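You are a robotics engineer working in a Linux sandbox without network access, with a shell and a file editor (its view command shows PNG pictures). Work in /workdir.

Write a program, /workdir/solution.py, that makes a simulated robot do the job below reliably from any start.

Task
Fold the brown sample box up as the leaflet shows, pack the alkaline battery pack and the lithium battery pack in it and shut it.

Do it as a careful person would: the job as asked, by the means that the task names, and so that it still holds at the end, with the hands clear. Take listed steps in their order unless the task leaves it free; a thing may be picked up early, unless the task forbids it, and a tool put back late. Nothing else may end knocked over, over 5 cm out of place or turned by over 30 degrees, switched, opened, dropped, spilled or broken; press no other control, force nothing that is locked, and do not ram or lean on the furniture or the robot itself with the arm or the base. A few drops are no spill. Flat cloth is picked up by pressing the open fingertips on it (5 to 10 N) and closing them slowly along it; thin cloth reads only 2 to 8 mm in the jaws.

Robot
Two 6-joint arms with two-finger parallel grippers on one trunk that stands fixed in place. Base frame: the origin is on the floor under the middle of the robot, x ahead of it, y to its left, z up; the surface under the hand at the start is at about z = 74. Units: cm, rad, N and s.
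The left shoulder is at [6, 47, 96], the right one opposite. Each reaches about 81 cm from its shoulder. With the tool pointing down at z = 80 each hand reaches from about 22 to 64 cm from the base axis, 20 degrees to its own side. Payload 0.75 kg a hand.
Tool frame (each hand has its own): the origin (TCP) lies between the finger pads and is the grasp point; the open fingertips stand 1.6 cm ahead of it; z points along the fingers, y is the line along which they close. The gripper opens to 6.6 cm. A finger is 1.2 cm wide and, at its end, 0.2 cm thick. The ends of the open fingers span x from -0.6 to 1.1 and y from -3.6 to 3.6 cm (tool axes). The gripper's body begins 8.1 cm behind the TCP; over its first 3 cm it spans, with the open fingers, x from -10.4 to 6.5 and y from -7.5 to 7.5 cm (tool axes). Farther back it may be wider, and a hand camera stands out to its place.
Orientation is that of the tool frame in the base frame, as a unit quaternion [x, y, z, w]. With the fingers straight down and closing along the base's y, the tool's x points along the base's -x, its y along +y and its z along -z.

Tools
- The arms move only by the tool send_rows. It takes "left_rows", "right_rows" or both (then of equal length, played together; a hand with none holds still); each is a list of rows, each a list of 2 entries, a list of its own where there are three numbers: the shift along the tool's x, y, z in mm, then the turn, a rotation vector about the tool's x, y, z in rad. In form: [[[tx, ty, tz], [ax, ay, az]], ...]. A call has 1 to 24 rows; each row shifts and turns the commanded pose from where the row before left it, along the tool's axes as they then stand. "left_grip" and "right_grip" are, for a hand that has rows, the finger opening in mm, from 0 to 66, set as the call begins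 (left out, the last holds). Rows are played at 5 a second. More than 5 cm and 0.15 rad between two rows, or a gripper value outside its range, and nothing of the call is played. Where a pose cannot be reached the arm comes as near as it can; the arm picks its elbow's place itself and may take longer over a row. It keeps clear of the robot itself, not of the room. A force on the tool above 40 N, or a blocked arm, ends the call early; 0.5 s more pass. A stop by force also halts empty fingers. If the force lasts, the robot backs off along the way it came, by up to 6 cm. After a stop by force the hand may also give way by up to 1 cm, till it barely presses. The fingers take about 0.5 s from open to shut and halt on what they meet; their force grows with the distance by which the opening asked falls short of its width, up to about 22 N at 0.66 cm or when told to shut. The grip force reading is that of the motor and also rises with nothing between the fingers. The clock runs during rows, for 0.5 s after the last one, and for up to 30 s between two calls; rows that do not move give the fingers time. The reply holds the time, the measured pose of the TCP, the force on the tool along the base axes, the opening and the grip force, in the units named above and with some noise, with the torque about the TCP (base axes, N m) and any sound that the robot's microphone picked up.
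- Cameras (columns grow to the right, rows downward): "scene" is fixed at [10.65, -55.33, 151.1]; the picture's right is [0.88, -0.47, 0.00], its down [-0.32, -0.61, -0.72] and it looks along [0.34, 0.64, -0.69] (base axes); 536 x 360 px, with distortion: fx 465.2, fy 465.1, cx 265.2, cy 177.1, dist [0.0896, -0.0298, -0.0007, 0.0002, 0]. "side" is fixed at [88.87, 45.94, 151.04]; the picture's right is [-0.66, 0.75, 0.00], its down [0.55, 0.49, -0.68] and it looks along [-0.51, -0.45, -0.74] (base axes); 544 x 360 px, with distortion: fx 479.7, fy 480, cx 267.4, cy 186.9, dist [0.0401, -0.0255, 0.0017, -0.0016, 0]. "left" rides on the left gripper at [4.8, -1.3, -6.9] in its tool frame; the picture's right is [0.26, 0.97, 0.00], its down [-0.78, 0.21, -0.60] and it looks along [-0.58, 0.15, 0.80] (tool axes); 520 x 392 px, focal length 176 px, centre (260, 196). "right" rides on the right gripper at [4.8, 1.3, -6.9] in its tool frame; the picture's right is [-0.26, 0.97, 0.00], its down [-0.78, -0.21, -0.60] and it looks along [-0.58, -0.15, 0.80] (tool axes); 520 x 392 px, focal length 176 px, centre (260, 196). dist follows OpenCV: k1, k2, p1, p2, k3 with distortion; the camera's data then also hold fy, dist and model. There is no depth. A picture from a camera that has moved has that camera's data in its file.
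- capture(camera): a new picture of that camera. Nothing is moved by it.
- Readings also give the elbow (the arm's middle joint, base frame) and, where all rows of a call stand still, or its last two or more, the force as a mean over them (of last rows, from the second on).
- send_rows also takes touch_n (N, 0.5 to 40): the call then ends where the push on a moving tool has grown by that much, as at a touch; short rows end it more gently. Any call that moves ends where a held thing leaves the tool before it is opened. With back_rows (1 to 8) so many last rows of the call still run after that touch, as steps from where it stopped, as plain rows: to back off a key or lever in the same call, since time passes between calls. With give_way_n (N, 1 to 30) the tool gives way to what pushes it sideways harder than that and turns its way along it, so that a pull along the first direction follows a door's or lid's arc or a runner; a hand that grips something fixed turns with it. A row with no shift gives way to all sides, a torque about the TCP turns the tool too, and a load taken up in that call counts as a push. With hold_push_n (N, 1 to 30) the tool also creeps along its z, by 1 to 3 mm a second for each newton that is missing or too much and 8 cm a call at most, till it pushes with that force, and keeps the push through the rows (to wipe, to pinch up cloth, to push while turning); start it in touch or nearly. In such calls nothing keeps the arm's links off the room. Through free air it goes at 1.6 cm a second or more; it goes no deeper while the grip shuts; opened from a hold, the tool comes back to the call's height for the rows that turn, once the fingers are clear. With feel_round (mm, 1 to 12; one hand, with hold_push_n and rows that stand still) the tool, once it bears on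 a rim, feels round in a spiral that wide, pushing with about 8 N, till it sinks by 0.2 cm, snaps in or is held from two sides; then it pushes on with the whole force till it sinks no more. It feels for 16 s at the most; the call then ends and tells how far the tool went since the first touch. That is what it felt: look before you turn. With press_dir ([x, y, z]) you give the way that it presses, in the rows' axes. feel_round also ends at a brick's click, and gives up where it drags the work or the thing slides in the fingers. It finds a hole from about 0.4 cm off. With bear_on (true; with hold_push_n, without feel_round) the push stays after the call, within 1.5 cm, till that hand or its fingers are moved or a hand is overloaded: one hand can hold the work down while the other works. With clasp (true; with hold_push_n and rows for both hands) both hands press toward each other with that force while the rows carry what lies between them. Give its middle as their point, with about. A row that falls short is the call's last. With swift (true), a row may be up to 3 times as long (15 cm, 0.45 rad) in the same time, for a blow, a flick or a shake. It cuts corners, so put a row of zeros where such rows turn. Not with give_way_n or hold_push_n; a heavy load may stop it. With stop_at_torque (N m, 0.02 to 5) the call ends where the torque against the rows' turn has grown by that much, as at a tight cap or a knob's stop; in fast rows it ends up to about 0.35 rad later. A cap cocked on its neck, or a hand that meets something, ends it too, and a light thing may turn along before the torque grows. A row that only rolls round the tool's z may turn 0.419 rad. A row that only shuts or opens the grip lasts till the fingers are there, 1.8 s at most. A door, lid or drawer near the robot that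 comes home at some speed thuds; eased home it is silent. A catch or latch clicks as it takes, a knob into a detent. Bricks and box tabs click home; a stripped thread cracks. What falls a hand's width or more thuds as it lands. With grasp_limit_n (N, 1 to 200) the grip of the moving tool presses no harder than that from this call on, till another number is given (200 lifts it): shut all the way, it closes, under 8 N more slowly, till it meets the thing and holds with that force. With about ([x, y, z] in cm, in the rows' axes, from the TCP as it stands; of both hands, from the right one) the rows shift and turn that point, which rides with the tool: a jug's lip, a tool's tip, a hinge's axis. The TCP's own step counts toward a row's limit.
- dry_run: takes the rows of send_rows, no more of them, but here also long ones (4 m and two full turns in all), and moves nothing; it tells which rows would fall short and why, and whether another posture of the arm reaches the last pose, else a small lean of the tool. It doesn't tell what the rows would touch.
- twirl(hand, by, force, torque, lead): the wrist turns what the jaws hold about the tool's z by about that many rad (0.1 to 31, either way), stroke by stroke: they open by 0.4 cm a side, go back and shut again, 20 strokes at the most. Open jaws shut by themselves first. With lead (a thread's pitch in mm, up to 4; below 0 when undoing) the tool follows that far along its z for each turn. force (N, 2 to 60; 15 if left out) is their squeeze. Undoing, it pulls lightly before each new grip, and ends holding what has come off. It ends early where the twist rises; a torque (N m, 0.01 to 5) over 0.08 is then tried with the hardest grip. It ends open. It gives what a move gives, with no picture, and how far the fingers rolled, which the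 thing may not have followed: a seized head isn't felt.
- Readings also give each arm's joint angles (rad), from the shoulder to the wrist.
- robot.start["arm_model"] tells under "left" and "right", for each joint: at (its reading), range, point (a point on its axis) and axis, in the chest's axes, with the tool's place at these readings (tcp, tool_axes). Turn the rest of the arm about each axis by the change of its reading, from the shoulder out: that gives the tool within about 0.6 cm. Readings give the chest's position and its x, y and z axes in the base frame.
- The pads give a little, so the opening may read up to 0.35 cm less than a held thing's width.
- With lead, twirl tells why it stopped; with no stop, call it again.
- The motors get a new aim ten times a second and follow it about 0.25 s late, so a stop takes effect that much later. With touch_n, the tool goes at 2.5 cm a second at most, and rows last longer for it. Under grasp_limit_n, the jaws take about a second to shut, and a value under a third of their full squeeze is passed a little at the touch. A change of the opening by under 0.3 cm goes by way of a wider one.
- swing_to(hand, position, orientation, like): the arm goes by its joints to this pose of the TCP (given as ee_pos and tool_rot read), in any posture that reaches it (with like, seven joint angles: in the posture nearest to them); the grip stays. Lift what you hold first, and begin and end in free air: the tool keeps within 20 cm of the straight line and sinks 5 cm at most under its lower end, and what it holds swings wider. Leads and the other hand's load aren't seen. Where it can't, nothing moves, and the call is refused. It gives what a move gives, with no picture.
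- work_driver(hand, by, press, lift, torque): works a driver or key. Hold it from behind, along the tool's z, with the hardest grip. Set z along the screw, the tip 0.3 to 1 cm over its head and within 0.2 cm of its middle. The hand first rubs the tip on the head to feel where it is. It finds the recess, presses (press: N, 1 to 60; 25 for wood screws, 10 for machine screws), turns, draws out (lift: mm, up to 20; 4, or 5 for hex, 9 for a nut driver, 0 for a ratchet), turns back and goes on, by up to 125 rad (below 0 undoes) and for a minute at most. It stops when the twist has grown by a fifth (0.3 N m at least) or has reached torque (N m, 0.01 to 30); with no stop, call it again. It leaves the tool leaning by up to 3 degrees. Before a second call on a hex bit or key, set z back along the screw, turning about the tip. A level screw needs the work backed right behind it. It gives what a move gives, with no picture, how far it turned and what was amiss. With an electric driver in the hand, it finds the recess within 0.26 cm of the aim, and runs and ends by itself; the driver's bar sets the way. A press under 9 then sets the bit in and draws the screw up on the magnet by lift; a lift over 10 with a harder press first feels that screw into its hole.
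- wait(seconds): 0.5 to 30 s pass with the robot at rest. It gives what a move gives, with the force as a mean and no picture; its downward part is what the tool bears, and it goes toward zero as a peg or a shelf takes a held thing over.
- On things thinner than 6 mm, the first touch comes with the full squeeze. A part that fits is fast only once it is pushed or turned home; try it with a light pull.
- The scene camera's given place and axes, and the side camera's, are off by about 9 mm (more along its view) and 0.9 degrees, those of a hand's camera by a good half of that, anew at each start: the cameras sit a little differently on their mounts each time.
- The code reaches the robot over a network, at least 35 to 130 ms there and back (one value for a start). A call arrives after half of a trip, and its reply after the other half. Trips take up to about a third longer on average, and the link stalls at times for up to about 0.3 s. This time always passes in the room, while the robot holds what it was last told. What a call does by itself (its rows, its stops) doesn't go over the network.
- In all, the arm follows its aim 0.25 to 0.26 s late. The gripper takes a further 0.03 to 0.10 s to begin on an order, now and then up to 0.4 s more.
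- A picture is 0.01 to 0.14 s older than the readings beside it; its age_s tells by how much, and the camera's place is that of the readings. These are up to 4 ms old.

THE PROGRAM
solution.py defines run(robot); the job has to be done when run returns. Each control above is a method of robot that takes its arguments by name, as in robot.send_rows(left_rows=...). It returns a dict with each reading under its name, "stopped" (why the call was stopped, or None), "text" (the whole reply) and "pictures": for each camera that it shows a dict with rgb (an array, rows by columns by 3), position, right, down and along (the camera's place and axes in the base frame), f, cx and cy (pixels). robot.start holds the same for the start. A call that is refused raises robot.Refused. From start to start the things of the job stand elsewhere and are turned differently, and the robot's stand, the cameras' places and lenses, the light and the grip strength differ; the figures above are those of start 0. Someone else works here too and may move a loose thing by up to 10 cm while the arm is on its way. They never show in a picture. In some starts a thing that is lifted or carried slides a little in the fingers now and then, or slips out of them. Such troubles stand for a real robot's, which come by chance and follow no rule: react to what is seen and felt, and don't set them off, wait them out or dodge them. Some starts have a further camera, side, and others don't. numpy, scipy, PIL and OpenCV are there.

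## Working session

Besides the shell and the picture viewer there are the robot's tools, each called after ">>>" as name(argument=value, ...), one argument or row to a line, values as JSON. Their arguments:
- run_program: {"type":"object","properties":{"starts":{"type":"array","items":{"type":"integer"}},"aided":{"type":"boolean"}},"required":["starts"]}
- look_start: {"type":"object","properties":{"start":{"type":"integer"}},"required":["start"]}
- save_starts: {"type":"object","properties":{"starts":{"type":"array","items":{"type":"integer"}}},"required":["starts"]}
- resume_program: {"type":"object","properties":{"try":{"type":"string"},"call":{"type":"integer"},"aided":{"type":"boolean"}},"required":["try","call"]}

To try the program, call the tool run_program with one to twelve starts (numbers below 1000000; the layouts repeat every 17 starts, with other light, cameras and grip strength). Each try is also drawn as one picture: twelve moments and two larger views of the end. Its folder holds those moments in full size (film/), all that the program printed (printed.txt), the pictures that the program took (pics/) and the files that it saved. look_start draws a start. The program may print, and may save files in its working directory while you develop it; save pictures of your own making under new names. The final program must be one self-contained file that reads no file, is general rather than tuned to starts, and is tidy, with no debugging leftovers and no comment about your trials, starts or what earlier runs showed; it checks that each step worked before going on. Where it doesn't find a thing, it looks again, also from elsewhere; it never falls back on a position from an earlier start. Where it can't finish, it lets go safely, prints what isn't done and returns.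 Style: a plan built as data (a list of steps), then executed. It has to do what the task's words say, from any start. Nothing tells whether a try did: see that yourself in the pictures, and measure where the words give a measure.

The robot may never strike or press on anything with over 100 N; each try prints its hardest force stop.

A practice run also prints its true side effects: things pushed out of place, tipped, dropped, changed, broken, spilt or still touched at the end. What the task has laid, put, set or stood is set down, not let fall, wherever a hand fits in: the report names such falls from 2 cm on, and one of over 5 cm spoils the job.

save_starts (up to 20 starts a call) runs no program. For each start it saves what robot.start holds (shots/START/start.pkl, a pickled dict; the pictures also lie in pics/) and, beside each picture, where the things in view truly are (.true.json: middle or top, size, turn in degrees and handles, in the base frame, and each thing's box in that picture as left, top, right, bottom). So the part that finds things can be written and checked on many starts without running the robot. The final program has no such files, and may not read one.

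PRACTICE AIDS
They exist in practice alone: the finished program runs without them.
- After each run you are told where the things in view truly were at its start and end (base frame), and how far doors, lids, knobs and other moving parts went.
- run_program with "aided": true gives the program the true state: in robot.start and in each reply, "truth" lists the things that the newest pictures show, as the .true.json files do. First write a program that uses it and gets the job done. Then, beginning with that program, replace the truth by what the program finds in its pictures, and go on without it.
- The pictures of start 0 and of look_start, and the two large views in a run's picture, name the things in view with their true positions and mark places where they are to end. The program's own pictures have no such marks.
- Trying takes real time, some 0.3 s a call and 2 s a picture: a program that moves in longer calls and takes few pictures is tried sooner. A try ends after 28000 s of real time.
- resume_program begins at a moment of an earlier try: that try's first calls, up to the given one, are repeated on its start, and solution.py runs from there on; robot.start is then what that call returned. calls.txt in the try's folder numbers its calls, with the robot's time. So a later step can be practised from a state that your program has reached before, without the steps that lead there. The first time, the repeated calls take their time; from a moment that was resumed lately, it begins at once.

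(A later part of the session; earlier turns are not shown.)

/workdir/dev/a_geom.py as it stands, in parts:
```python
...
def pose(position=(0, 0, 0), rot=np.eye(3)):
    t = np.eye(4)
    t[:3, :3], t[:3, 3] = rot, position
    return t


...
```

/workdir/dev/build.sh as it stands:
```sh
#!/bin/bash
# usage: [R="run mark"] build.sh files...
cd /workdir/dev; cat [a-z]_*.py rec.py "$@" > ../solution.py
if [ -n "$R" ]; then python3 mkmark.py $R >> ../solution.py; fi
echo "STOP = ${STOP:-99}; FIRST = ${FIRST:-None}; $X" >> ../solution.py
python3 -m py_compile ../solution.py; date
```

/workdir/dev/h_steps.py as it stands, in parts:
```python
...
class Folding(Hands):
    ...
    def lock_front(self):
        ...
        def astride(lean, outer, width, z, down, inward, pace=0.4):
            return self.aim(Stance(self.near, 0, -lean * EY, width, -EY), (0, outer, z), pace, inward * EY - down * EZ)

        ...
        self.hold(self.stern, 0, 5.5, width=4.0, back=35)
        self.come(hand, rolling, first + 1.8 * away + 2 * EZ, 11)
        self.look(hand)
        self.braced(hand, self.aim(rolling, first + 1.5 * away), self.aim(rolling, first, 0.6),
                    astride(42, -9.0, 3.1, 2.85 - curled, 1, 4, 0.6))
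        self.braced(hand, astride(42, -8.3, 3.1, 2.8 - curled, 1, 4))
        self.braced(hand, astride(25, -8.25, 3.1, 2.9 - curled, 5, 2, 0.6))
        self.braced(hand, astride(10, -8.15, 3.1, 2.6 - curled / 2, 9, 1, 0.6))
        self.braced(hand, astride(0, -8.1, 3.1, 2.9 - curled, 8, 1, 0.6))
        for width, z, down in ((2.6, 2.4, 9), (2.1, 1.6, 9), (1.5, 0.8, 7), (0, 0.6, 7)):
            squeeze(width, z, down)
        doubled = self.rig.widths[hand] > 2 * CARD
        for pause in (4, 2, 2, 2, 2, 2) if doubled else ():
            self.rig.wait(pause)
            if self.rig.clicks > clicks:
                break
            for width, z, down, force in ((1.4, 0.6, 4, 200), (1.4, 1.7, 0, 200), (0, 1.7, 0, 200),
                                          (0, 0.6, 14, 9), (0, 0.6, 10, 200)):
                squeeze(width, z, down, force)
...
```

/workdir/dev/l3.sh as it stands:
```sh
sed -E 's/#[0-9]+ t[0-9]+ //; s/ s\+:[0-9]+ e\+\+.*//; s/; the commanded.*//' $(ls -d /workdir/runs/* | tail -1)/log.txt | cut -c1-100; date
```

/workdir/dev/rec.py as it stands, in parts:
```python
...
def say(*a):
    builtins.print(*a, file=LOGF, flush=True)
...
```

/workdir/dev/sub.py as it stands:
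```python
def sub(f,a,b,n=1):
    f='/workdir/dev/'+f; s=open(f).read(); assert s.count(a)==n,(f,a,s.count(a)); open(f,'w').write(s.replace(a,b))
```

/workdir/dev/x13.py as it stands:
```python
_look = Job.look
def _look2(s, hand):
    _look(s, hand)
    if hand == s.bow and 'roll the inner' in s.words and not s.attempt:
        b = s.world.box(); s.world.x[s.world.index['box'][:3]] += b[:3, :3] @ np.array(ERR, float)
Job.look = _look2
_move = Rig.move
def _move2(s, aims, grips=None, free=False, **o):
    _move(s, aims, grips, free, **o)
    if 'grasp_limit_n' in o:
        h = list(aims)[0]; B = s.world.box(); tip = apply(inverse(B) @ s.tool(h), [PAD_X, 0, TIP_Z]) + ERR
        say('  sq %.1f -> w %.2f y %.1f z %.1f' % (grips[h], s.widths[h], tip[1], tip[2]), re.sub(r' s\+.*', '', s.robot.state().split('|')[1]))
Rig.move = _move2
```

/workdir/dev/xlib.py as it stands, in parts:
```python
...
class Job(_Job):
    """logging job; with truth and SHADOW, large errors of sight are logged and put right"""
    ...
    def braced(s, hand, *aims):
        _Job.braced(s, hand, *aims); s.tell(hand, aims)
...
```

```bash
bash /workdir/dev/l3.sh
```

```text
STEP 16 roll the inner wall over the ears till its tabs click attempt 0 37.3 2.3 -178 | F:51 T:50
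   look 0.4 -0.4 -1.1 err[e++:11] 37.3 2.3 -178 | F:51 T:50
  l 0.0 -7.8 3.9 e 0.0 0.4 0.4 F 5 -7 8 37.3 2.4 -178 | F:70 T:68 I:3
  l -0.0 -7.1 3.8 e -0.1 0.6 0.7 F 6 -9 10 37.4 2.3 -178 | F:84 T:54
  l 0.0 -6.8 3.6 e -0.0 0.5 0.5 F 9 -8 14 37.3 2.3 -178 | F:83 T:72 I:3
  l -0.0 -6.6 2.9 e -0.0 0.3 0.0 F 5 -8 11 37.3 2.3 -178 | F:81 T:94 I:16
  l 0.0 -6.5 2.9 e -0.0 0.2 -0.0 F 4 -8 10 37.3 2.3 -178 | F:82 T:90 I:27
  sq 2.6 -> w 2.66 y -6.6 z 2.5  F:87 T:91 I:46
  sq 2.1 -> w 2.17 y -6.9 z 1.6  F:88 T:98 I:58
  sq 1.5 -> w 1.82 y -6.9 z 1.5  F:88 T:92 I:66
  sq 0.0 -> w 1.47 y -7.1 z 1.6  F:88 T:80 I:87
  sq 1.4 -> w 1.54 y -7.1 z 1.3  F:88 T:78 I:90
  sq 1.4 -> w 1.50 y -7.1 z 1.7  F:88 T:77 I:91
  sq 0.0 -> w 0.84 y -7.6 z 1.7  F:90 T:71 I:110
  sq 0.0 -> w 0.84 y -7.7 z 1.3  F:90 T:80 I:101
  !! 321 heard: click, click
  sq 0.0 -> w 0.84 y -7.6 z 1.3  F:90 T:80 I:101
   check 0.4 -0.6 -0.5 err[e++:11] 37.2 2.8 -178 | F:89 T:79 I:99
PRINT DONE 37.2 2.8 -178 | F:89 T:79 I:99
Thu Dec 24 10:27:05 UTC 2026
```

```bash
cd /workdir/dev; python3 - <<'E'
from sub import *
sub('h_steps.py','''        self.braced(hand, astride(0, -8.1, 3.1, 2.9 - curled, 8, 1, 0.6))
        for width, z, down in ((2.6, 2.4, 9), (2.1, 1.6, 9), (1.5, 0.8, 7), (0, 0.6, 7)):
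''','''        for width, z, down in ((2.6, 2.5 - curled / 2, 8), (2.1, 1.6, 9), (1.5, 0.8, 7), (0, 0.6, 7)):
''',1)
E
R="063_start130 303" STOP=17 X="SHADOW = False; ERR=(0,0.25,-0.45)" ./build.sh xlib.py x13.py
```

```text
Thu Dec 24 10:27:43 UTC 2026resume at call 303 step 16
```

>>> resume_program(
  try="063_start130",
  call=303,
  aided=true,
)

```text
start 130: the program ran to its end; ended at 714 s after 34 calls; force stops 0; side effects: sample box is still touched; picture: runs/073_start130/film.png
truly, at the start (base frame, cm): brown sample box middle [41.4, -7.9, 74.1], turned 146.0 degrees; alkaline battery pack middle [35.6, 21.5, 74.9], turned 10.0 degrees; brown sample box inside top [41.3, -8.1, 74.3], turned 146.0 degrees; lithium battery pack middle [47.3, 12.8, 74.9], turned -179.0 degrees; brown sample box back wall middle [36.0, -15.8, 74.1], turned to -0.0 degrees (shut 90.0, open 0.0); brown sample box left back ear middle [44.3, -21.4, 74.1], turned to 0.0 degrees (shut 90.0, open 0.0); brown sample box lid middle [30.9, -23.2, 74.1], turned to -0.0 degrees (shut 90.0, open 0.0); brown sample box left side middle [49.7, -13.6, 74.1], turned to 0.0 degrees (shut 90.0, open 0.0); brown sample box left lid wing middle [38.3, -28.5, 74.1], turned to 0.0 degrees (shut 90.0, open 0.0); brown sample box right back ear middle [27.9, -10.1, 74.1], turned to 0.0 degrees (shut 90.0, open 0.0); brown sample box right side middle [33.2, -2.2, 74.1], turned to 0.0 degrees (shut 90.0, open 0.0); brown sample box right lid wing middle [23.3, -18.3, 74.1], turned to 0.0 degrees (shut 90.0, open 0.0); brown sample box front wall middle [46.8, -0.1, 74.1], turned to -0.0 degrees (shut 90.0, open 0.0); brown sample box lid flap middle [26.1, -30.2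, 74.1], turned to 0.0 degrees (shut 90.0, open 0.0); brown sample box left front ear middle [55.1, -5.7, 74.1], turned to 0.0 degrees (shut 90.0, open 0.0); brown sample box wall top middle [48.1, 1.7, 74.1], turned to 0.0 degrees (shut 90.0, open 0.0)
truly, at the end (base frame, cm): brown sample box middle [37.8, 2.2, 74.1], turned -179.0 degrees; alkaline battery pack middle [33.6, 37.5, 74.9], turned -4.0 degrees; brown sample box inside top [37.8, 2.1, 74.3], turned -179.0 degrees; lithium battery pack middle [33.7, 29.4, 74.9], turned 177.0 degrees; brown sample box back wall middle [37.9, -7.3, 74.2], turned to 0.4 degrees (shut 90.0, open 0.0); brown sample box left back ear middle [44.0, -5.1, 76.0], turned to 89.2 degrees (shut 90.0, open 0.0); brown sample box right back ear middle [31.8, -5.4, 76.0], turned to 83.6 degrees (shut 90.0, open 0.0); brown sample box left side middle [46.1, 2.3, 76.0], turned to 88.2 degrees (shut 90.0, open 0.0); brown sample box right side middle [29.6, 2.1, 76.0], turned to 88.5 degrees (shut 90.0, open 0.0); brown sample box wall top middle [37.8, 9.6, 77.9], turned to 81.1 degrees (shut 90.0, open 0.0); brown sample box lid middle [38.0, -16.3, 74.2], turned to -0.4 degrees (shut 90.0, open 0.0); brown sample box front wall middle [37.8, 9.9, 76.0], turned to 89.2 degrees (shut 90.0, open 0.0); brown sample box inner wall middle [37.8, 9.2, 76.1], turned to 97.6 degrees (shut 90.0, open 0.0); brown sample box left lid wing middle [47.1, -16.5, 74.2], turned to 0.9 degrees (shut 90.0, open 0.0); brown sample box right lid wing middle [28.9, -16.6, 74.2], turned to 0.8 degrees (shut 90.0, open 0.0); brown sample box lid flap middle [38.1, -24.9, 74.2], turned to 0.1 degrees (shut 90.0, open 0.0)
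truly, parts that move: brown sample box back wall turns from 90 (shut) to 0 (open) degrees: -0 at the start, -0 to 1.7 on the way, 0.4 at the end; brown sample box left back ear turns from 90 (shut) to 0 (open) degrees: 0 at the start, 0 to 89.3 on the way, 89.2 at the end; brown sample box lid turns from 90 (shut) to 0 (open) degrees: -0 at the start, -0.4 to -0 on the way, -0.4 at the end; brown sample box left side turns from 90 (shut) to 0 (open) degrees: 0 at the start, 0 to 90.8 on the way, 88.2 at the end; brown sample box left lid wing turns from 90 (shut) to 0 (open) degrees: 0 at the start, 0 to 0.9 on the way, 0.9 at the end; brown sample box right back ear turns from 90 (shut) to 0 (open) degrees: 0 at the start, 0 to 83.7 on the way, 83.6 at the end; brown sample box right side turns from 90 (shut) to 0 (open) degrees: 0 at the start, 0 to 90.1 on the way, 88.5 at the end; brown sample box right lid wing turns from 90 (shut) to 0 (open) degrees: 0 at the start, 0 to 0.9 on the way, 0.8 at the end
DONE #333 t700 37.9 2.2 -179 | F:89 T:81 I:98 s+:88 e++:84 e+-:89 s-:88 e-+:89 e--:89
```

```bash
cd /workdir; bash dev/l3.sh; cd dev; R="063_start130 303" STOP=17 X="SHADOW = False; ERR=(0,-0.3,0.45)" ./build.sh xlib.py x13.py
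```

```text
STEP 16 roll the inner wall over the ears till its tabs click attempt 0 37.3 2.3 -178 | F:51 T:50
   look 0.4 -0.4 -1.0 err[e++:11] 37.3 2.3 -178 | F:51 T:50
  l 0.0 -7.8 3.9 e -0.1 0.3 0.3 F 4 -5 6 37.4 2.4 -178 | F:79 T:77 I:4
  l 0.0 -7.1 3.8 e -0.2 0.3 0.3 F 5 -9 8 37.4 2.4 -178 | F:88 T:74 I:4
  l 0.0 -6.8 3.6 e -0.2 -0.0 -0.0 F 6 -8 8 37.4 2.4 -178 | F:91 T:91 I:8
  l -0.0 -6.6 2.9 e 0.3 0.2 -0.4 F 5 -5 6 37.4 2.4 -178 | F:91 T:98 I:28
  !! 311 stopped in row 9 (left hand): the held thing left the tool
  sq 2.6 -> w 2.62 y -6.5 z 1.3  F:90 T:97 I:53
  !! 313 stopped in row 5 (left hand): the held thing left the tool
  sq 2.1 -> w 1.89 y -6.9 z 1.2  F:89 T:88 I:71
  sq 1.5 -> w 1.82 y -6.8 z 1.3  F:89 T:85 I:76
  sq 0.0 -> w 1.29 y -7.0 z 1.3  F:90 T:70 I:101
  sq 1.4 -> w 1.47 y -6.8 z 0.7  F:89 T:73 I:98
  !! 319 stopped in row 6 (left hand): the held thing left the tool
  !! 320 stopped in row 1 (left hand): the held thing left the tool
  sq 1.4 -> w 1.36 y -6.9 z 1.9  F:88 T:75 I:94
  sq 0.0 -> w 0.80 y -7.1 z 2.1  F:90 T:69 I:111
  !! 323 heard: click, click
  sq 0.0 -> w 0.91 y -7.1 z 0.8  F:89 T:82 I:99
  sq 0.0 -> w 0.84 y -7.0 z 0.8  F:90 T:82 I:99
   check 0.2 -0.7 -1.0 err[s+:-5 e++:11 s-:-6] 37.9 2.2 -179 | F:89 T:81 I:98
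PRINT DONE 37.9 2.2 -179 | F:89 T:81 I:98
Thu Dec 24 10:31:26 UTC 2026
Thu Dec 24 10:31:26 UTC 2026resume at call 303 step 16
```

>>> resume_program(
  try="063_start130",
  call=303,
  aided=true,
)

```text
start 130: the program ran to its end; ended at 723 s after 36 calls; force stops 0; side effects: sample box is still touched; picture: runs/074_start130/film.png
truly, at the start (base frame, cm): brown sample box middle [41.4, -7.9, 74.1], turned 146.0 degrees; alkaline battery pack middle [35.6, 21.5, 74.9], turned 10.0 degrees; brown sample box inside top [41.3, -8.1, 74.3], turned 146.0 degrees; lithium battery pack middle [47.3, 12.8, 74.9], turned -179.0 degrees; brown sample box back wall middle [36.0, -15.8, 74.1], turned to -0.0 degrees (shut 90.0, open 0.0); brown sample box left back ear middle [44.3, -21.4, 74.1], turned to 0.0 degrees (shut 90.0, open 0.0); brown sample box lid middle [30.9, -23.2, 74.1], turned to -0.0 degrees (shut 90.0, open 0.0); brown sample box left side middle [49.7, -13.6, 74.1], turned to 0.0 degrees (shut 90.0, open 0.0); brown sample box left lid wing middle [38.3, -28.5, 74.1], turned to 0.0 degrees (shut 90.0, open 0.0); brown sample box right back ear middle [27.9, -10.1, 74.1], turned to 0.0 degrees (shut 90.0, open 0.0); brown sample box right side middle [33.2, -2.2, 74.1], turned to 0.0 degrees (shut 90.0, open 0.0); brown sample box right lid wing middle [23.3, -18.3, 74.1], turned to 0.0 degrees (shut 90.0, open 0.0); brown sample box front wall middle [46.8, -0.1, 74.1], turned to -0.0 degrees (shut 90.0, open 0.0); brown sample box lid flap middle [26.1, -30.2, 74.1], turned to 0.0 degrees (shut 90.0, open 0.0); brown sample box left front ear middle [55.1, -5.7, 74.1], turned to 0.0 degrees (shut 90.0, open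 0.0); brown sample box wall top middle [48.1, 1.7, 74.1], turned to 0.0 degrees (shut 90.0, open 0.0)
truly, at the end (base frame, cm): brown sample box middle [37.1, 2.8, 74.1], turned -178.0 degrees; alkaline battery pack middle [33.6, 37.5, 74.9], turned -4.0 degrees; brown sample box inside top [37.1, 2.6, 74.3], turned -178.0 degrees; lithium battery pack middle [33.7, 29.4, 74.9], turned 177.0 degrees; brown sample box back wall middle [37.5, -6.7, 74.1], turned to 0.0 degrees (shut 90.0, open 0.0); brown sample box right back ear middle [31.3, -5.0, 76.0], turned to 83.5 degrees (shut 90.0, open 0.0); brown sample box left back ear middle [43.5, -4.3, 76.0], turned to 89.2 degrees (shut 90.0, open 0.0); brown sample box right side middle [28.9, 2.5, 76.0], turned to 88.3 degrees (shut 90.0, open 0.0); brown sample box left side middle [45.3, 3.1, 76.0], turned to 88.3 degrees (shut 90.0, open 0.0); brown sample box wall top middle [36.8, 10.2, 77.9], turned to 82.8 degrees (shut 90.0, open 0.0); brown sample box lid middle [37.8, -15.7, 74.1], turned to -0.0 degrees (shut 90.0, open 0.0); brown sample box front wall middle [36.8, 10.5, 76.0], turned to 89.2 degrees (shut 90.0, open 0.0); brown sample box inner wall middle [36.8, 9.8, 76.1], turned to 96.0 degrees (shut 90.0, open 0.0); brown sample box right lid wing middle [28.8, -16.3, 74.2], turned to 0.8 degrees (shut 90.0, open 0.0); brown sample box left lid wing middle [46.9, -15.6, 74.2], turned to 0.9 degrees (shut 90.0, open 0.0); brown sample box lid flap middle [38.2, -24.3, 74.2], turned to 0.1 degrees (shut 90.0, open 0.0)
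truly, parts that move: brown sample box back wall turns from 90 (shut) to 0 (open) degrees: -0 at the start, -0 to 1.4 on the way, 0 at the end; brown sample box left back ear turns from 90 (shut) to 0 (open) degrees: 0 at the start, 0 to 89.3 on the way, 89.2 at the end; brown sample box lid turns from 90 (shut) to 0 (open) degrees: -0 at the start, -0.3 to -0 on the way, -0 at the end; brown sample box left side turns from 90 (shut) to 0 (open) degrees: 0 at the start, 0 to 92.4 on the way, 88.3 at the end; brown sample box left lid wing turns from 90 (shut) to 0 (open) degrees: 0 at the start, 0 to 0.9 on the way, 0.9 at the end; brown sample box right back ear turns from 90 (shut) to 0 (open) degrees: 0 at the start, 0 to 84.1 on the way, 83.5 at the end; brown sample box right side turns from 90 (shut) to 0 (open) degrees: 0 at the start, 0 to 91.6 on the way, 88.3 at the end; brown sample box right lid wing turns from 90 (shut) to 0 (open) degrees: 0 at the start, 0 to 0.9 on the way, 0.8 at the end
DONE #335 t710 37.1 2.8 -178 | F:89 T:83 I:96 s+:88 e++:84 e+-:89 s-:88 e-+:89 e--:89
```

```bash
bash /workdir/dev/l3.sh
```

```text
STEP 16 roll the inner wall over the ears till its tabs click attempt 0 37.3 2.3 -178 | F:51 T:50
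   look 0.4 -0.4 -1.0 err[e++:11] 37.3 2.3 -178 | F:51 T:50
  l -0.0 -7.8 3.9 e 0.0 0.4 0.4 F 5 -7 7 37.3 2.4 -178 | F:70 T:67 I:3
  l 0.0 -7.1 3.8 e -0.1 0.6 0.6 F 8 -9 10 37.4 2.2 -178 | F:82 T:55
  l 0.0 -6.8 3.6 e -0.1 0.2 -0.0 F 6 -6 4 37.3 2.2 -179 | F:74 T:88 I:6
  l 0.0 -6.6 2.9 e -0.1 0.4 0.2 F 4 -5 10 37.3 2.2 -179 | F:82 T:95 I:11
  sq 2.6 -> w 2.80 y -6.5 z 3.3  F:83 T:87 I:30
  sq 2.1 -> w 2.20 y -6.8 z 1.9  F:88 T:99 I:57
  sq 1.5 -> w 1.78 y -6.7 z 1.9  F:88 T:97 I:59
  sq 0.0 -> w 1.61 y -6.8 z 1.9  F:88 T:89 I:72
  sq 1.4 -> w 1.61 y -6.9 z 1.8  F:88 T:86 I:76
  sq 1.4 -> w 1.57 y -6.9 z 2.0  F:88 T:84 I:79
  sq 0.0 -> w 0.94 y -7.4 z 2.1  F:90 T:70 I:106
  sq 0.0 -> w 1.05 y -7.4 z 0.9  F:90 T:70 I:107
  sq 0.0 -> w 0.80 y -7.5 z 0.8  F:90 T:74 I:106
  sq 1.4 -> w 1.44 y -7.5 z 0.5  F:89 T:78 I:100
  sq 1.4 -> w 1.44 y -7.3 z 1.9  F:89 T:78 I:100
  sq 0.0 -> w 0.84 y -7.6 z 1.9  F:90 T:79 I:101
  !! 325 heard: click, click
  sq 0.0 -> w 0.91 y -7.7 z 0.5  F:89 T:84 I:97
  sq 0.0 -> w 0.80 y -7.7 z 0.7  F:89 T:84 I:97
   check 0.4 -0.5 -0.3 err[e++:12 e-+:4] 37.1 2.8 -178 | F:89 T:83 I:96
PRINT DONE 37.1 2.8 -178 | F:89 T:83 I:96
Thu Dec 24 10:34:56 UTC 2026
```

```bash
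cd /workdir/dev; mkdir -p old/v10; cat [a-j]_*.py > old/v10/solution.txt; cat > x14.py <<'E'
_rng = np.random.default_rng()
def _bias(s):
    key = (s.words, s.attempt)
    if getattr(s, '_key', None) != key:
        s._key, s._b = key, np.clip(_rng.normal(0, 0.22, 3), -0.35, 0.35) * (1 if not s.attempt else 0.5)
        say('   BIAS %.2f %.2f %.2f' % tuple(s._b))
    return pose(s._b)
_aim_at, _where = Job.aim_at, Job.where
Job.aim_at = lambda s, tool, *a, **k: _aim_at(s, _bias(s) @ tool, *a, **k)
Job.where = lambda s, hand, stance: _where(s, hand, stance) - _bias(s)[:3, 3]
E
X="SHADOW = False" ./build.sh xlib.py x14.py
```

```text
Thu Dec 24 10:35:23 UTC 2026
```

>>> run_program(
  starts=[82,83,89,91,92,93,94,96,97,98,103,141],
  aided=true,
)

```text
start 82: the program ran to its end; ended at 1196 s after 567 calls; force stops 0; side effects: none; picture: runs/075_start82/film.png
truly, at the start (base frame, cm): brown sample box middle [43.9, -6.1, 74.1], turned -163.0 degrees; alkaline battery pack middle [42.9, 31.2, 74.9], turned -132.0 degrees; brown sample box inside top [43.9, -6.2, 74.3], turned -163.0 degrees; lithium battery pack middle [38.2, 16.3, 74.9], turned -77.0 degrees; brown sample box right front ear middle [31.5, 0.1, 74.1], turned to 0.0 degrees (shut 90.0, open 0.0); brown sample box right side middle [34.3, -9.1, 74.1], turned to 0.0 degrees (shut 90.0, open 0.0); brown sample box front wall middle [41.0, 3.0, 74.1], turned to -0.0 degrees (shut 90.0, open 0.0); brown sample box wall top middle [40.4, 5.1, 74.1], turned to 0.0 degrees (shut 90.0, open 0.0); brown sample box inner wall middle [39.7, 7.2, 74.1], turned to 0.0 degrees (shut 90.0, open 0.0); brown sample box right back ear middle [37.2, -18.1, 74.1], turned to 0.0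 degrees (shut 90.0, open 0.0); brown sample box back wall middle [46.7, -15.1, 74.1], turned to -0.0 degrees (shut 90.0, open 0.0); brown sample box left front ear middle [50.5, 6.1, 74.1], turned to 0.0 degrees (shut 90.0, open 0.0); brown sample box left side middle [53.4, -3.0, 74.1], turned to 0.0 degrees (shut 90.0, open 0.0); brown sample box right lid wing middle [40.9, -26.7, 74.1], turned to 0.0 degrees (shut 90.0, open 0.0); brown sample box left back ear middle [56.2, -12.1, 74.1], turned to 0.0 degrees (shut 90.0, open 0.0); brown sample box lid middle [49.4, -23.7, 74.1], turned to -0.0 degrees (shut 90.0, open 0.0)
truly, at the end (base frame, cm): brown sample box inside top [38.4, 2.0, 74.3], turned 177.0 degrees; brown sample box wall top middle [38.7, 9.5, 77.8], turned to 91.0 degrees (shut 90.0, open 0.0); brown sample box back wall middle [38.1, -5.6, 76.0], turned to 87.0 degrees (shut 90.0, open 0.0); brown sample box front wall middle [38.8, 9.8, 76.0], turned to 89.2 degrees (shut 90.0, open 0.0); brown sample box inner wall middle [38.7, 9.1, 76.0], turned to 88.0 degrees (shut 90.0, open 0.0); brown sample box lid flap middle [38.7, 8.7, 75.9], turned to 84.1 degrees (shut 90.0, open 0.0); brown sample box lid middle [38.4, 1.4, 77.6], turned to 95.2 degrees (shut 90.0, open 0.0); brown sample box right side middle [30.3, 2.5, 76.0], turned to 89.5 degrees (shut 90.0, open 0.0); brown sample box left side middle [46.6, 1.8, 76.0], turned to 89.4 degrees (shut 90.0, open 0.0); brown sample box right lid wing middle [30.7, 2.0, 76.2], turned to 89.1 degrees (shut 90.0, open 0.0); brown sample box left lid wing middle [46.1, 1.3, 76.2], turned to 89.2 degrees (shut 90.0, open 0.0); box leaflet middle [73.1, -13.3, 87.3], turned -92.0 degrees; yellow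 t-shirt middle [66.5, 42.0, 75.1], its own corners (two of the hem, then the upper outer ends) [[78.5, 44.4, 75.3], [78.3, 37.8, 74.9], [69.7, 35.0, 74.9], [69.8, 49.2, 75.1]], the middle of its top edge [79.0, 42.2, 74.8], 27% lying open
truly, parts that move: brown sample box right front ear turns from 90 (shut) to 0 (open) degrees: 0 at the start, -44.5 to 151 on the way, 89.4 at the end; brown sample box right side turns from 90 (shut) to 0 (open) degrees: 0 at the start, 0 to 150.5 on the way, 89.5 at the end; brown sample box front wall turns from 90 (shut) to 0 (open) degrees: -0 at the start, -0.1 to 91 on the way, 89.2 at the end; brown sample box wall top turns from 90 (shut) to 0 (open) degrees: 0 at the start, 0 to 97.6 on the way, 91 at the end; brown sample box inner wall turns from 90 (shut) to 0 (open) degrees: 0 at the start, 0 to 110.6 on the way, 88 at the end; brown sample box right back ear turns from 90 (shut) to 0 (open) degrees: 0 at the start, -44.5 to 150.5 on the way, 89.2 at the end; brown sample box back wall turns from 90 (shut) to 0 (open) degrees: -0 at the start, -0.9 to 90.7 on the way, 87 at the end; brown sample box left front ear turns from 90 (shut) to 0 (open) degrees: 0 at the start, -22.5 to 152.8 on the way, 89.4 at the end
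DONE #563 t1189 38.4 2.1 177 | F:89 T:91 I:88 B:87 L:95 P:84 s+:90 w+:89 e++:89 e+-:89 s-:89 w-:89 e-+:89 e--:89

start 83: the program ran to its end; ended at 1521 s after 666 calls; force stops 1, the hardest at 45 N; side effects: none; picture: runs/075_start83/film.png
truly, at the start (base frame, cm): brown sample box middle [38.3, -17.6, 74.1], turned 148.0 degrees; alkaline battery pack middle [33.0, 15.2, 74.9], turned 9.0 degrees; brown sample box inside top [38.2, -17.7, 74.3], turned 148.0 degrees; lithium battery pack middle [49.3, 1.0, 74.9], turned 5.0 degrees; brown sample box right front ear middle [34.9, -4.2, 74.1], turned to 0.0 degrees (shut 90.0, open 0.0); brown sample box right side middle [29.8, -12.3, 74.1], turned to 0.0 degrees (shut 90.0, open 0.0); brown sample box right back ear middle [24.8, -20.3, 74.1], turned to 0.0 degrees (shut 90.0, open 0.0); brown sample box back wall middle [33.2, -25.7, 74.1], turned to -0.0 degrees (shut 90.0, open 0.0); brown sample box inner wall middle [45.6, -5.8, 74.1], turned to 0.0 degrees (shut 90.0, open 0.0); brown sample box wall top middle [44.5, -7.7, 74.1], turned to 0.0 degrees (shut 90.0, open 0.0); brown sample box front wall middle [43.3, -9.5, 74.1], turned to -0.0 degrees (shut 90.0, open 0.0); brown sample box left side middle [46.8, -22.9, 74.1], turned to 0.0 degrees (shut 90.0, open 0.0); brown sample box right lid wing middle [20.6, -28.7, 74.1], turned to 0.0 degrees (shut 90.0, open 0.0); brown sample box lid middle [28.4, -33.3, 74.1], turned to -0.0 degrees (shut 90.0, open 0.0); brown sample box left back ear middle [41.7, -30.9, 74.1], turned to 0.0 degrees (shut 90.0, open 0.0); brown sample box left front ear middle [51.8, -14.8, 74.1], turned to 0.0 degrees (shut 90.0, open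 0.0)
truly, at the end (base frame, cm): brown sample box inside top [39.8, 2.1, 74.3], turned 178.0 degrees; brown sample box wall top middle [40.0, 9.6, 77.8], turned to 91.2 degrees (shut 90.0, open 0.0); brown sample box front wall middle [40.0, 10.0, 76.0], turned to 89.2 degrees (shut 90.0, open 0.0); brown sample box back wall middle [39.5, -5.5, 76.0], turned to 86.1 degrees (shut 90.0, open 0.0); brown sample box inner wall middle [40.0, 9.3, 76.0], turned to 87.7 degrees (shut 90.0, open 0.0); brown sample box lid flap middle [40.0, 8.8, 76.0], turned to 83.4 degrees (shut 90.0, open 0.0); brown sample box lid middle [39.8, 1.5, 77.6], turned to 95.6 degrees (shut 90.0, open 0.0); brown sample box left side middle [47.9, 2.0, 76.0], turned to 89.6 degrees (shut 90.0, open 0.0); brown sample box left lid wing middle [47.5, 1.5, 76.2], turned to 88.8 degrees (shut 90.0, open 0.0); brown sample box right side middle [31.6, 2.5, 76.0], turned to 89.6 degrees (shut 90.0, open 0.0); brown sample box right lid wing middle [32.0, 2.0, 76.2], turned to 87.9 degrees (shut 90.0, open 0.0); yellow t-shirt middle [56.5, 26.9, 75.1], its own corners (two of the hem, then the upper outer ends) [[68.5, 29.3, 75.3], [68.3, 22.8, 74.9], [59.7, 19.9, 74.9], [59.8, 34.2, 75.1]], the middle of its top edge [69.0, 27.2, 74.8], 28% lying open; box leaflet middle [63.7, -27.9, 87.3], turned -95.0 degrees
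truly, parts that move: brown sample box right front ear turns from 90 (shut) to 0 (open) degrees: 0 at the start, -70.7 to 146.8 on the way, 89.4 at the end; brown sample box right side turns from 90 (shut) to 0 (open) degrees: 0 at the start, 0 to 158.1 on the way, 89.6 at the end; brown sample box right back ear turns from 90 (shut) to 0 (open) degrees: 0 at the start, -70.7 to 154.3 on the way, 89.1 at the end; brown sample box back wall turns from 90 (shut) to 0 (open) degrees: -0 at the start, -0.1 to 90.7 on the way, 86.1 at the end; brown sample box inner wall turns from 90 (shut) to 0 (open) degrees: 0 at the start, 0 to 109.8 on the way, 87.7 at the end; brown sample box wall top turns from 90 (shut) to 0 (open) degrees: 0 at the start, 0 to 98.3 on the way, 91.2 at the end; brown sample box front wall turns from 90 (shut) to 0 (open) degrees: -0 at the start, -0.1 to 91.7 on the way, 89.2 at the end; brown sample box left side turns from 90 (shut) to 0 (open) degrees: 0 at the start, -0.4 to 143.9 on the way, 89.6 at the end
roll the inner wall over the ears till its tabs click: a move was stopped: stopped in row 8 (left hand): the force on the tool passed its limit at 45 
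DONE #662 t1513 39.8 2.3 178 | F:89 T:91 I:88 B:86 L:96 P:83 s+:90 w+:88 e++:89 e+-:89 s-:90 w-:89 e-+:89 e--:89

start 89: the program ran to its end; ended at 1564 s after 682 calls; force stops 1, the hardest at 40 N; side effects: none; picture: runs/075_start89/film.png
truly, at the start (base frame, cm): brown sample box middle [44.8, -20.5, 74.1], turned 179.0 degrees; alkaline battery pack middle [38.6, 22.7, 74.9], turned -105.0 degrees; brown sample box inside top [44.8, -20.6, 74.3], turned 179.0 degrees; lithium battery pack middle [35.2, 10.5, 74.9], turned 166.0 degrees; brown sample box right side middle [34.8, -20.4, 74.1], turned to 0.0 degrees (shut 90.0, open 0.0); brown sample box right front ear middle [34.9, -10.8, 74.1], turned to 0.0 degrees (shut 90.0, open 0.0); brown sample box right back ear middle [34.7, -29.8, 74.1], turned to 0.0 degrees (shut 90.0, open 0.0); brown sample box front wall middle [44.9, -10.9, 74.1], turned to -0.0 degrees (shut 90.0, open 0.0); brown sample box wall top middle [44.9, -8.8, 74.1], turned to 0.0 degrees (shut 90.0, open 0.0); brown sample box inner wall middle [44.9, -6.6, 74.1], turned to 0.0 degrees (shut 90.0, open 0.0); brown sample box back wall middle [44.7, -30.0, 74.1], turned to -0.0 degrees (shut 90.0, open 0.0); brown sample box right lid wing middle [35.5, -39.2, 74.1], turned to 0.0 degrees (shut 90.0, open 0.0); brown sample box left side middle [54.8, -20.6, 74.1], turned to 0.0 degrees (shut 90.0, open 0.0); brown sample box left front ear middle [54.9, -11.0, 74.1], turned to 0.0 degrees (shut 90.0, open 0.0); brown sample box lid middle [44.6, -39.0, 74.1], turned to -0.0 degrees (shut 90.0, open 0.0); brown sample box left back ear middle [54.7, -30.0, 74.1], turned to 0.0 degrees (shut 90.0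, open 0.0)
truly, at the end (base frame, cm): brown sample box inside top [39.7, 2.3, 74.3], turned 179.0 degrees; brown sample box wall top middle [39.8, 9.8, 77.8], turned to 93.9 degrees (shut 90.0, open 0.0); brown sample box front wall middle [39.8, 10.1, 76.0], turned to 89.2 degrees (shut 90.0, open 0.0); brown sample box inner wall middle [39.8, 9.4, 76.0], turned to 85.0 degrees (shut 90.0, open 0.0); brown sample box back wall middle [39.6, -5.3, 76.0], turned to 86.2 degrees (shut 90.0, open 0.0); brown sample box lid flap middle [39.8, 9.0, 75.8], turned to 82.7 degrees (shut 90.0, open 0.0); brown sample box lid middle [39.7, 1.7, 77.5], turned to 96.3 degrees (shut 90.0, open 0.0); brown sample box right side middle [31.5, 2.5, 76.0], turned to 89.9 degrees (shut 90.0, open 0.0); brown sample box right lid wing middle [31.9, 2.0, 76.1], turned to 87.0 degrees (shut 90.0, open 0.0); brown sample box left side middle [47.9, 2.4, 76.0], turned to 89.8 degrees (shut 90.0, open 0.0); brown sample box left lid wing middle [47.5, 1.8, 76.1], turned to 87.1 degrees (shut 90.0, open 0.0); box leaflet middle [69.5, -19.7, 87.3], turned -91.0 degrees; yellow t-shirt middle [61.5, 32.0, 75.1], its own corners (two of the hem, then the upper outer ends) [[73.5, 34.4, 75.3], [73.3, 27.8, 74.9], [64.7, 25.0, 74.9], [64.8, 39.2, 75.1]], the middle of its top edge [74.0, 32.2, 74.8], 27% lying open
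truly, parts that move: brown sample box right side turns from 90 (shut) to 0 (open) degrees: 0 at the start, 0 to 158.6 on the way, 89.9 at the end; brown sample box right front ear turns from 90 (shut) to 0 (open) degrees: 0 at the start, -72.5 to 153.8 on the way, 89.5 at the end; brown sample box right back ear turns from 90 (shut) to 0 (open) degrees: 0 at the start, -72.5 to 153.2 on the way, 89.2 at the end; brown sample box front wall turns from 90 (shut) to 0 (open) degrees: -0 at the start, -0.2 to 90.9 on the way, 89.2 at the end; brown sample box wall top turns from 90 (shut) to 0 (open) degrees: 0 at the start, -0.3 to 98.7 on the way, 93.9 at the end; brown sample box inner wall turns from 90 (shut) to 0 (open) degrees: 0 at the start, 0 to 108.1 on the way, 85 at the end; brown sample box back wall turns from 90 (shut) to 0 (open) degrees: -0 at the start, -0.1 to 90.7 on the way, 86.2 at the end; brown sample box right lid wing turns from 90 (shut) to 0 (open) degrees: 0 at the start, -0.1 to 149.5 on the way, 87 at the end
lift the far side off the table: a move was stopped: stopped in row 5 (left hand): the force on the tool passed its limit at 40 N (the readings are fr
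DONE #678 t1551 39.7 2.5 179 | F:89 T:94 I:85 B:86 L:96 P:83 s+:90 w+:87 e++:89 e+-:90 s-:90 w-:87 e-+:89 e--:90

start 91: the program ran to its end; ended at 1176 s after 549 calls; force stops 0; side effects: none; picture: runs/075_start91/film.png
truly, at the start (base frame, cm): brown sample box middle [43.4, -2.2, 74.1], turned -176.0 degrees; alkaline battery pack middle [34.4, 30.0, 74.9], turned 106.0 degrees; brown sample box inside top [43.4, -2.4, 74.3], turned -176.0 degrees; lithium battery pack middle [49.7, 22.7, 74.9], turned 64.0 degrees; brown sample box right side middle [33.4, -2.9, 74.1], turned to 0.0 degrees (shut 90.0, open 0.0); brown sample box right back ear middle [34.1, -12.4, 74.1], turned to 0.0 degrees (shut 90.0, open 0.0); brown sample box right front ear middle [32.8, 6.6, 74.1], turned to 0.0 degrees (shut 90.0, open 0.0); brown sample box inner wall middle [42.4, 11.6, 74.1], turned to 0.0 degrees (shut 90.0, open 0.0); brown sample box wall top middle [42.6, 9.5, 74.1], turned to 0.0 degrees (shut 90.0, open 0.0); brown sample box back wall middle [44.1, -11.7, 74.1], turned to -0.0 degrees (shut 90.0, open 0.0); brown sample box front wall middle [42.7, 7.3, 74.1], turned to -0.0 degrees (shut 90.0, open 0.0); brown sample box right lid wing middle [35.7, -21.6, 74.1], turned to 0.0 degrees (shut 90.0, open 0.0); brown sample box left front ear middle [52.7, 8.1, 74.1], turned to 0.0 degrees (shut 90.0, open 0.0); brown sample box lid middle [44.8, -20.7, 74.1], turned to -0.0 degrees (shut 90.0, open 0.0); brown sample box left side middle [53.4, -1.5, 74.1], turned to 0.0 degrees (shut 90.0, open 0.0); brown sample box left back ear middle [54.0, -10.9, 74.1], turned to 0.0 degrees (shut 90.0, open 0.0)
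truly, at the end (base frame, cm): brown sample box inside top [40.4, 2.6, 74.3], turned 177.0 degrees; brown sample box wall top middle [40.7, 10.1, 77.8], turned to 92.7 degrees (shut 90.0, open 0.0); brown sample box front wall middle [40.7, 10.5, 76.0], turned to 89.2 degrees (shut 90.0, open 0.0); brown sample box back wall middle [40.0, -5.0, 76.0], turned to 86.2 degrees (shut 90.0, open 0.0); brown sample box inner wall middle [40.7, 9.7, 76.0], turned to 86.2 degrees (shut 90.0, open 0.0); brown sample box lid flap middle [40.7, 9.3, 75.8], turned to 82.7 degrees (shut 90.0, open 0.0); brown sample box lid middle [40.4, 2.0, 77.5], turned to 96.4 degrees (shut 90.0, open 0.0); brown sample box right side middle [32.3, 3.1, 76.0], turned to 90.3 degrees (shut 90.0, open 0.0); brown sample box left side middle [48.5, 2.4, 76.0], turned to 89.7 degrees (shut 90.0, open 0.0); brown sample box right lid wing middle [32.6, 2.6, 76.1], turned to 87.1 degrees (shut 90.0, open 0.0); brown sample box left lid wing middle [48.1, 1.9, 76.1], turned to 88.6 degrees (shut 90.0, open 0.0); box leaflet middle [68.5, -14.2, 87.3], turned -89.0 degrees; yellow t-shirt middle [61.5, 41.9, 75.1], its own corners (two of the hem, then the upper outer ends) [[73.5, 44.3, 75.3], [73.3, 37.8, 74.9], [64.7, 34.9, 74.9], [64.8, 49.2, 75.1]], the middle of its top edge [74.0, 42.2, 74.8], 27% lying open
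truly, parts that move: brown sample box right side turns from 90 (shut) to 0 (open) degrees: 0 at the start, 0 to 153.8 on the way, 90.3 at the end; brown sample box right back ear turns from 90 (shut) to 0 (open) degrees: 0 at the start, -56.5 to 154.2 on the way, 89.2 at the end; brown sample box right front ear turns from 90 (shut) to 0 (open) degrees: 0 at the start, -56.6 to 160.3 on the way, 89.5 at the end; brown sample box inner wall turns from 90 (shut) to 0 (open) degrees: 0 at the start, 0 to 111 on the way, 86.2 at the end; brown sample box wall top turns from 90 (shut) to 0 (open) degrees: 0 at the start, 0 to 99.8 on the way, 92.7 at the end; brown sample box back wall turns from 90 (shut) to 0 (open) degrees: -0 at the start, -0.9 to 90.7 on the way, 86.2 at the end; brown sample box front wall turns from 90 (shut) to 0 (open) degrees: -0 at the start, -0.1 to 90.8 on the way, 89.2 at the end; brown sample box right lid wing turns from 90 (shut) to 0 (open) degrees: 0 at the start, 0 to 145.4 on the way, 87.1 at the end
DONE #545 t1168 40.4 2.8 177 | F:89 T:93 I:86 B:86 L:96 P:83 s+:90 w+:87 e++:89 e+-:90 s-:90 w-:89 e-+:89 e--:90

start 92: the program ran to its end; ended at 1348 s after 620 calls; force stops 1, the hardest at 40 N; side effects: none; picture: runs/075_start92/film.png
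truly, at the start (base frame, cm): brown sample box middle [43.5, -12.3, 74.1], turned 151.0 degrees; alkaline battery pack middle [50.0, 11.5, 74.9], turned 168.0 degrees; brown sample box inside top [43.4, -12.4, 74.3], turned 151.0 degrees; lithium battery pack middle [53.3, 21.8, 74.9], turned -24.0 degrees; brown sample box right back ear middle [30.2, -15.8, 74.1], turned to 0.0 degrees (shut 90.0, open 0.0); brown sample box right side middle [34.7, -7.5, 74.1], turned to 0.0 degrees (shut 90.0, open 0.0); brown sample box right lid wing middle [26.5, -24.4, 74.1], turned to 0.0 degrees (shut 90.0, open 0.0); brown sample box right front ear middle [39.3, 0.9, 74.1], turned to 0.0 degrees (shut 90.0, open 0.0); brown sample box back wall middle [38.9, -20.6, 74.1], turned to -0.0 degrees (shut 90.0, open 0.0); brown sample box lid middle [34.6, -28.5, 74.1], turned to -0.0 degrees (shut 90.0, open 0.0); brown sample box front wall middle [48.0, -3.9, 74.1], turned to -0.0 degrees (shut 90.0, open 0.0); brown sample box inner wall middle [50.1, -0.1, 74.1], turned to 0.0 degrees (shut 90.0, open 0.0); brown sample box wall top middle [49.1, -2.0, 74.1], turned to 0.0 degrees (shut 90.0, open 0.0); brown sample box left back ear middle [47.7, -25.3, 74.1], turned to 0.0 degrees (shut 90.0, open 0.0); brown sample box lid flap middle [30.5, -36.0, 74.1], turned to 0.0 degrees (shut 90.0, open 0.0); brown sample box left side middle [52.3, -17.1, 74.1], turned to 0.0 degrees (shut 90.0, open 0.0)
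truly, at the end (base frame, cm): brown sample box inside top [38.2, 3.0, 74.3], turned -176.0 degrees; brown sample box wall top middle [37.7, 10.5, 77.8], turned to 93.0 degrees (shut 90.0, open 0.0); brown sample box front wall middle [37.6, 10.9, 76.0], turned to 89.2 degrees (shut 90.0, open 0.0); brown sample box inner wall middle [37.7, 10.2, 76.0], turned to 85.9 degrees (shut 90.0, open 0.0); brown sample box lid flap middle [37.7, 9.8, 75.8], turned to 85.4 degrees (shut 90.0, open 0.0); brown sample box back wall middle [38.7, -4.5, 76.0], turned to 88.3 degrees (shut 90.0, open 0.0); brown sample box lid middle [38.2, 2.6, 77.5], turned to 94.3 degrees (shut 90.0, open 0.0); brown sample box left side middle [46.3, 3.8, 76.0], turned to 89.4 degrees (shut 90.0, open 0.0); brown sample box left lid wing middle [45.9, 3.3, 76.1], turned to 87.6 degrees (shut 90.0, open 0.0); brown sample box right side middle [30.0, 2.6, 76.0], turned to 89.4 degrees (shut 90.0, open 0.0); brown sample box right lid wing middle [30.4, 2.2, 76.1], turned to 87.0 degrees (shut 90.0, open 0.0); box leaflet middle [68.7, -16.3, 87.3], turned -95.0 degrees; yellow t-shirt middle [61.5, 36.9, 75.1], its own corners (two of the hem, then the upper outer ends) [[73.5, 39.3, 75.3], [73.3, 32.8, 74.9], [64.7, 29.9, 74.9], [64.8, 44.2, 75.1]], the middle of its top edge [74.0, 37.2, 74.8], 27% lying open
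truly, parts that move: brown sample box right back ear turns from 90 (shut) to 0 (open) degrees: 0 at the start, -60 to 153.5 on the way, 89.3 at the end; brown sample box right side turns from 90 (shut) to 0 (open) degrees: 0 at the start, 0 to 154.9 on the way, 89.4 at the end; brown sample box right lid wing turns from 90 (shut) to 0 (open) degrees: 0 at the start, 0 to 148 on the way, 87 at the end; brown sample box right front ear turns from 90 (shut) to 0 (open) degrees: 0 at the start, -60 to 153.6 on the way, 89.4 at the end; brown sample box back wall turns from 90 (shut) to 0 (open) degrees: -0 at the start, -0.1 to 90.7 on the way, 88.3 at the end; brown sample box lid turns from 90 (shut) to 0 (open) degrees: -0 at the start, -12.1 to 94.3 on the way, 94.3 at the end; brown sample box front wall turns from 90 (shut) to 0 (open) degrees: -0 at the start, -0.1 to 90.5 on the way, 89.2 at the end; brown sample box inner wall turns from 90 (shut) to 0 (open) degrees: 0 at the start, 0 to 109.2 on the way, 85.9 at the end
lift the far side off the table: a move was stopped: stopped in row 5 (left hand): the force on the tool passed its limit at 40 N (the readings are fr
DONE #616 t1342 38.2 3.2 -176 | F:89 T:93 I:86 B:88 L:94 P:85 s+:89 w+:87 e++:89 e+-:89 s-:89 w-:88 e-+:89 e--:89

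start 93: the program ran to its end; ended at 1413 s after 647 calls; force stops 0; side effects: none; picture: runs/075_start93/film.png
truly, at the start (base frame, cm): brown sample box middle [40.2, -19.1, 74.1], turned -177.0 degrees; alkaline battery pack middle [34.1, 10.8, 74.9], turned 12.0 degrees; brown sample box inside top [40.2, -19.2, 74.3], turned -177.0 degrees; lithium battery pack middle [58.9, 8.6, 74.9], turned -165.0 degrees; brown sample box right side middle [30.2, -19.6, 74.1], turned to 0.0 degrees (shut 90.0, open 0.0); brown sample box back wall middle [40.7, -28.6, 74.1], turned to -0.0 degrees (shut 90.0, open 0.0); brown sample box right back ear middle [30.7, -29.0, 74.1], turned to 0.0 degrees (shut 90.0, open 0.0); brown sample box front wall middle [39.7, -9.5, 74.1], turned to -0.0 degrees (shut 90.0, open 0.0); brown sample box right front ear middle [29.7, -10.0, 74.1], turned to 0.0 degrees (shut 90.0, open 0.0); brown sample box wall top middle [39.5, -7.4, 74.1], turned to 0.0 degrees (shut 90.0, open 0.0); brown sample box inner wall middle [39.4, -5.2, 74.1], turned to 0.0 degrees (shut 90.0, open 0.0); brown sample box left side middle [50.2, -18.5, 74.1], turned to 0.0 degrees (shut 90.0, open 0.0); brown sample box left back ear middle [50.6, -28.0, 74.1], turned to 0.0 degrees (shut 90.0, open 0.0); brown sample box left front ear middle [49.6, -8.9, 74.1], turned to 0.0 degrees (shut 90.0, open 0.0); brown sample box lid middle [41.1, -37.6, 74.1], turned to -0.0 degrees (shut 90.0, open 0.0); brown sample box right lid wing middle [32.1, -38.3, 74.1], turned to 0.0 degrees (shut 90.0, open 0.0)
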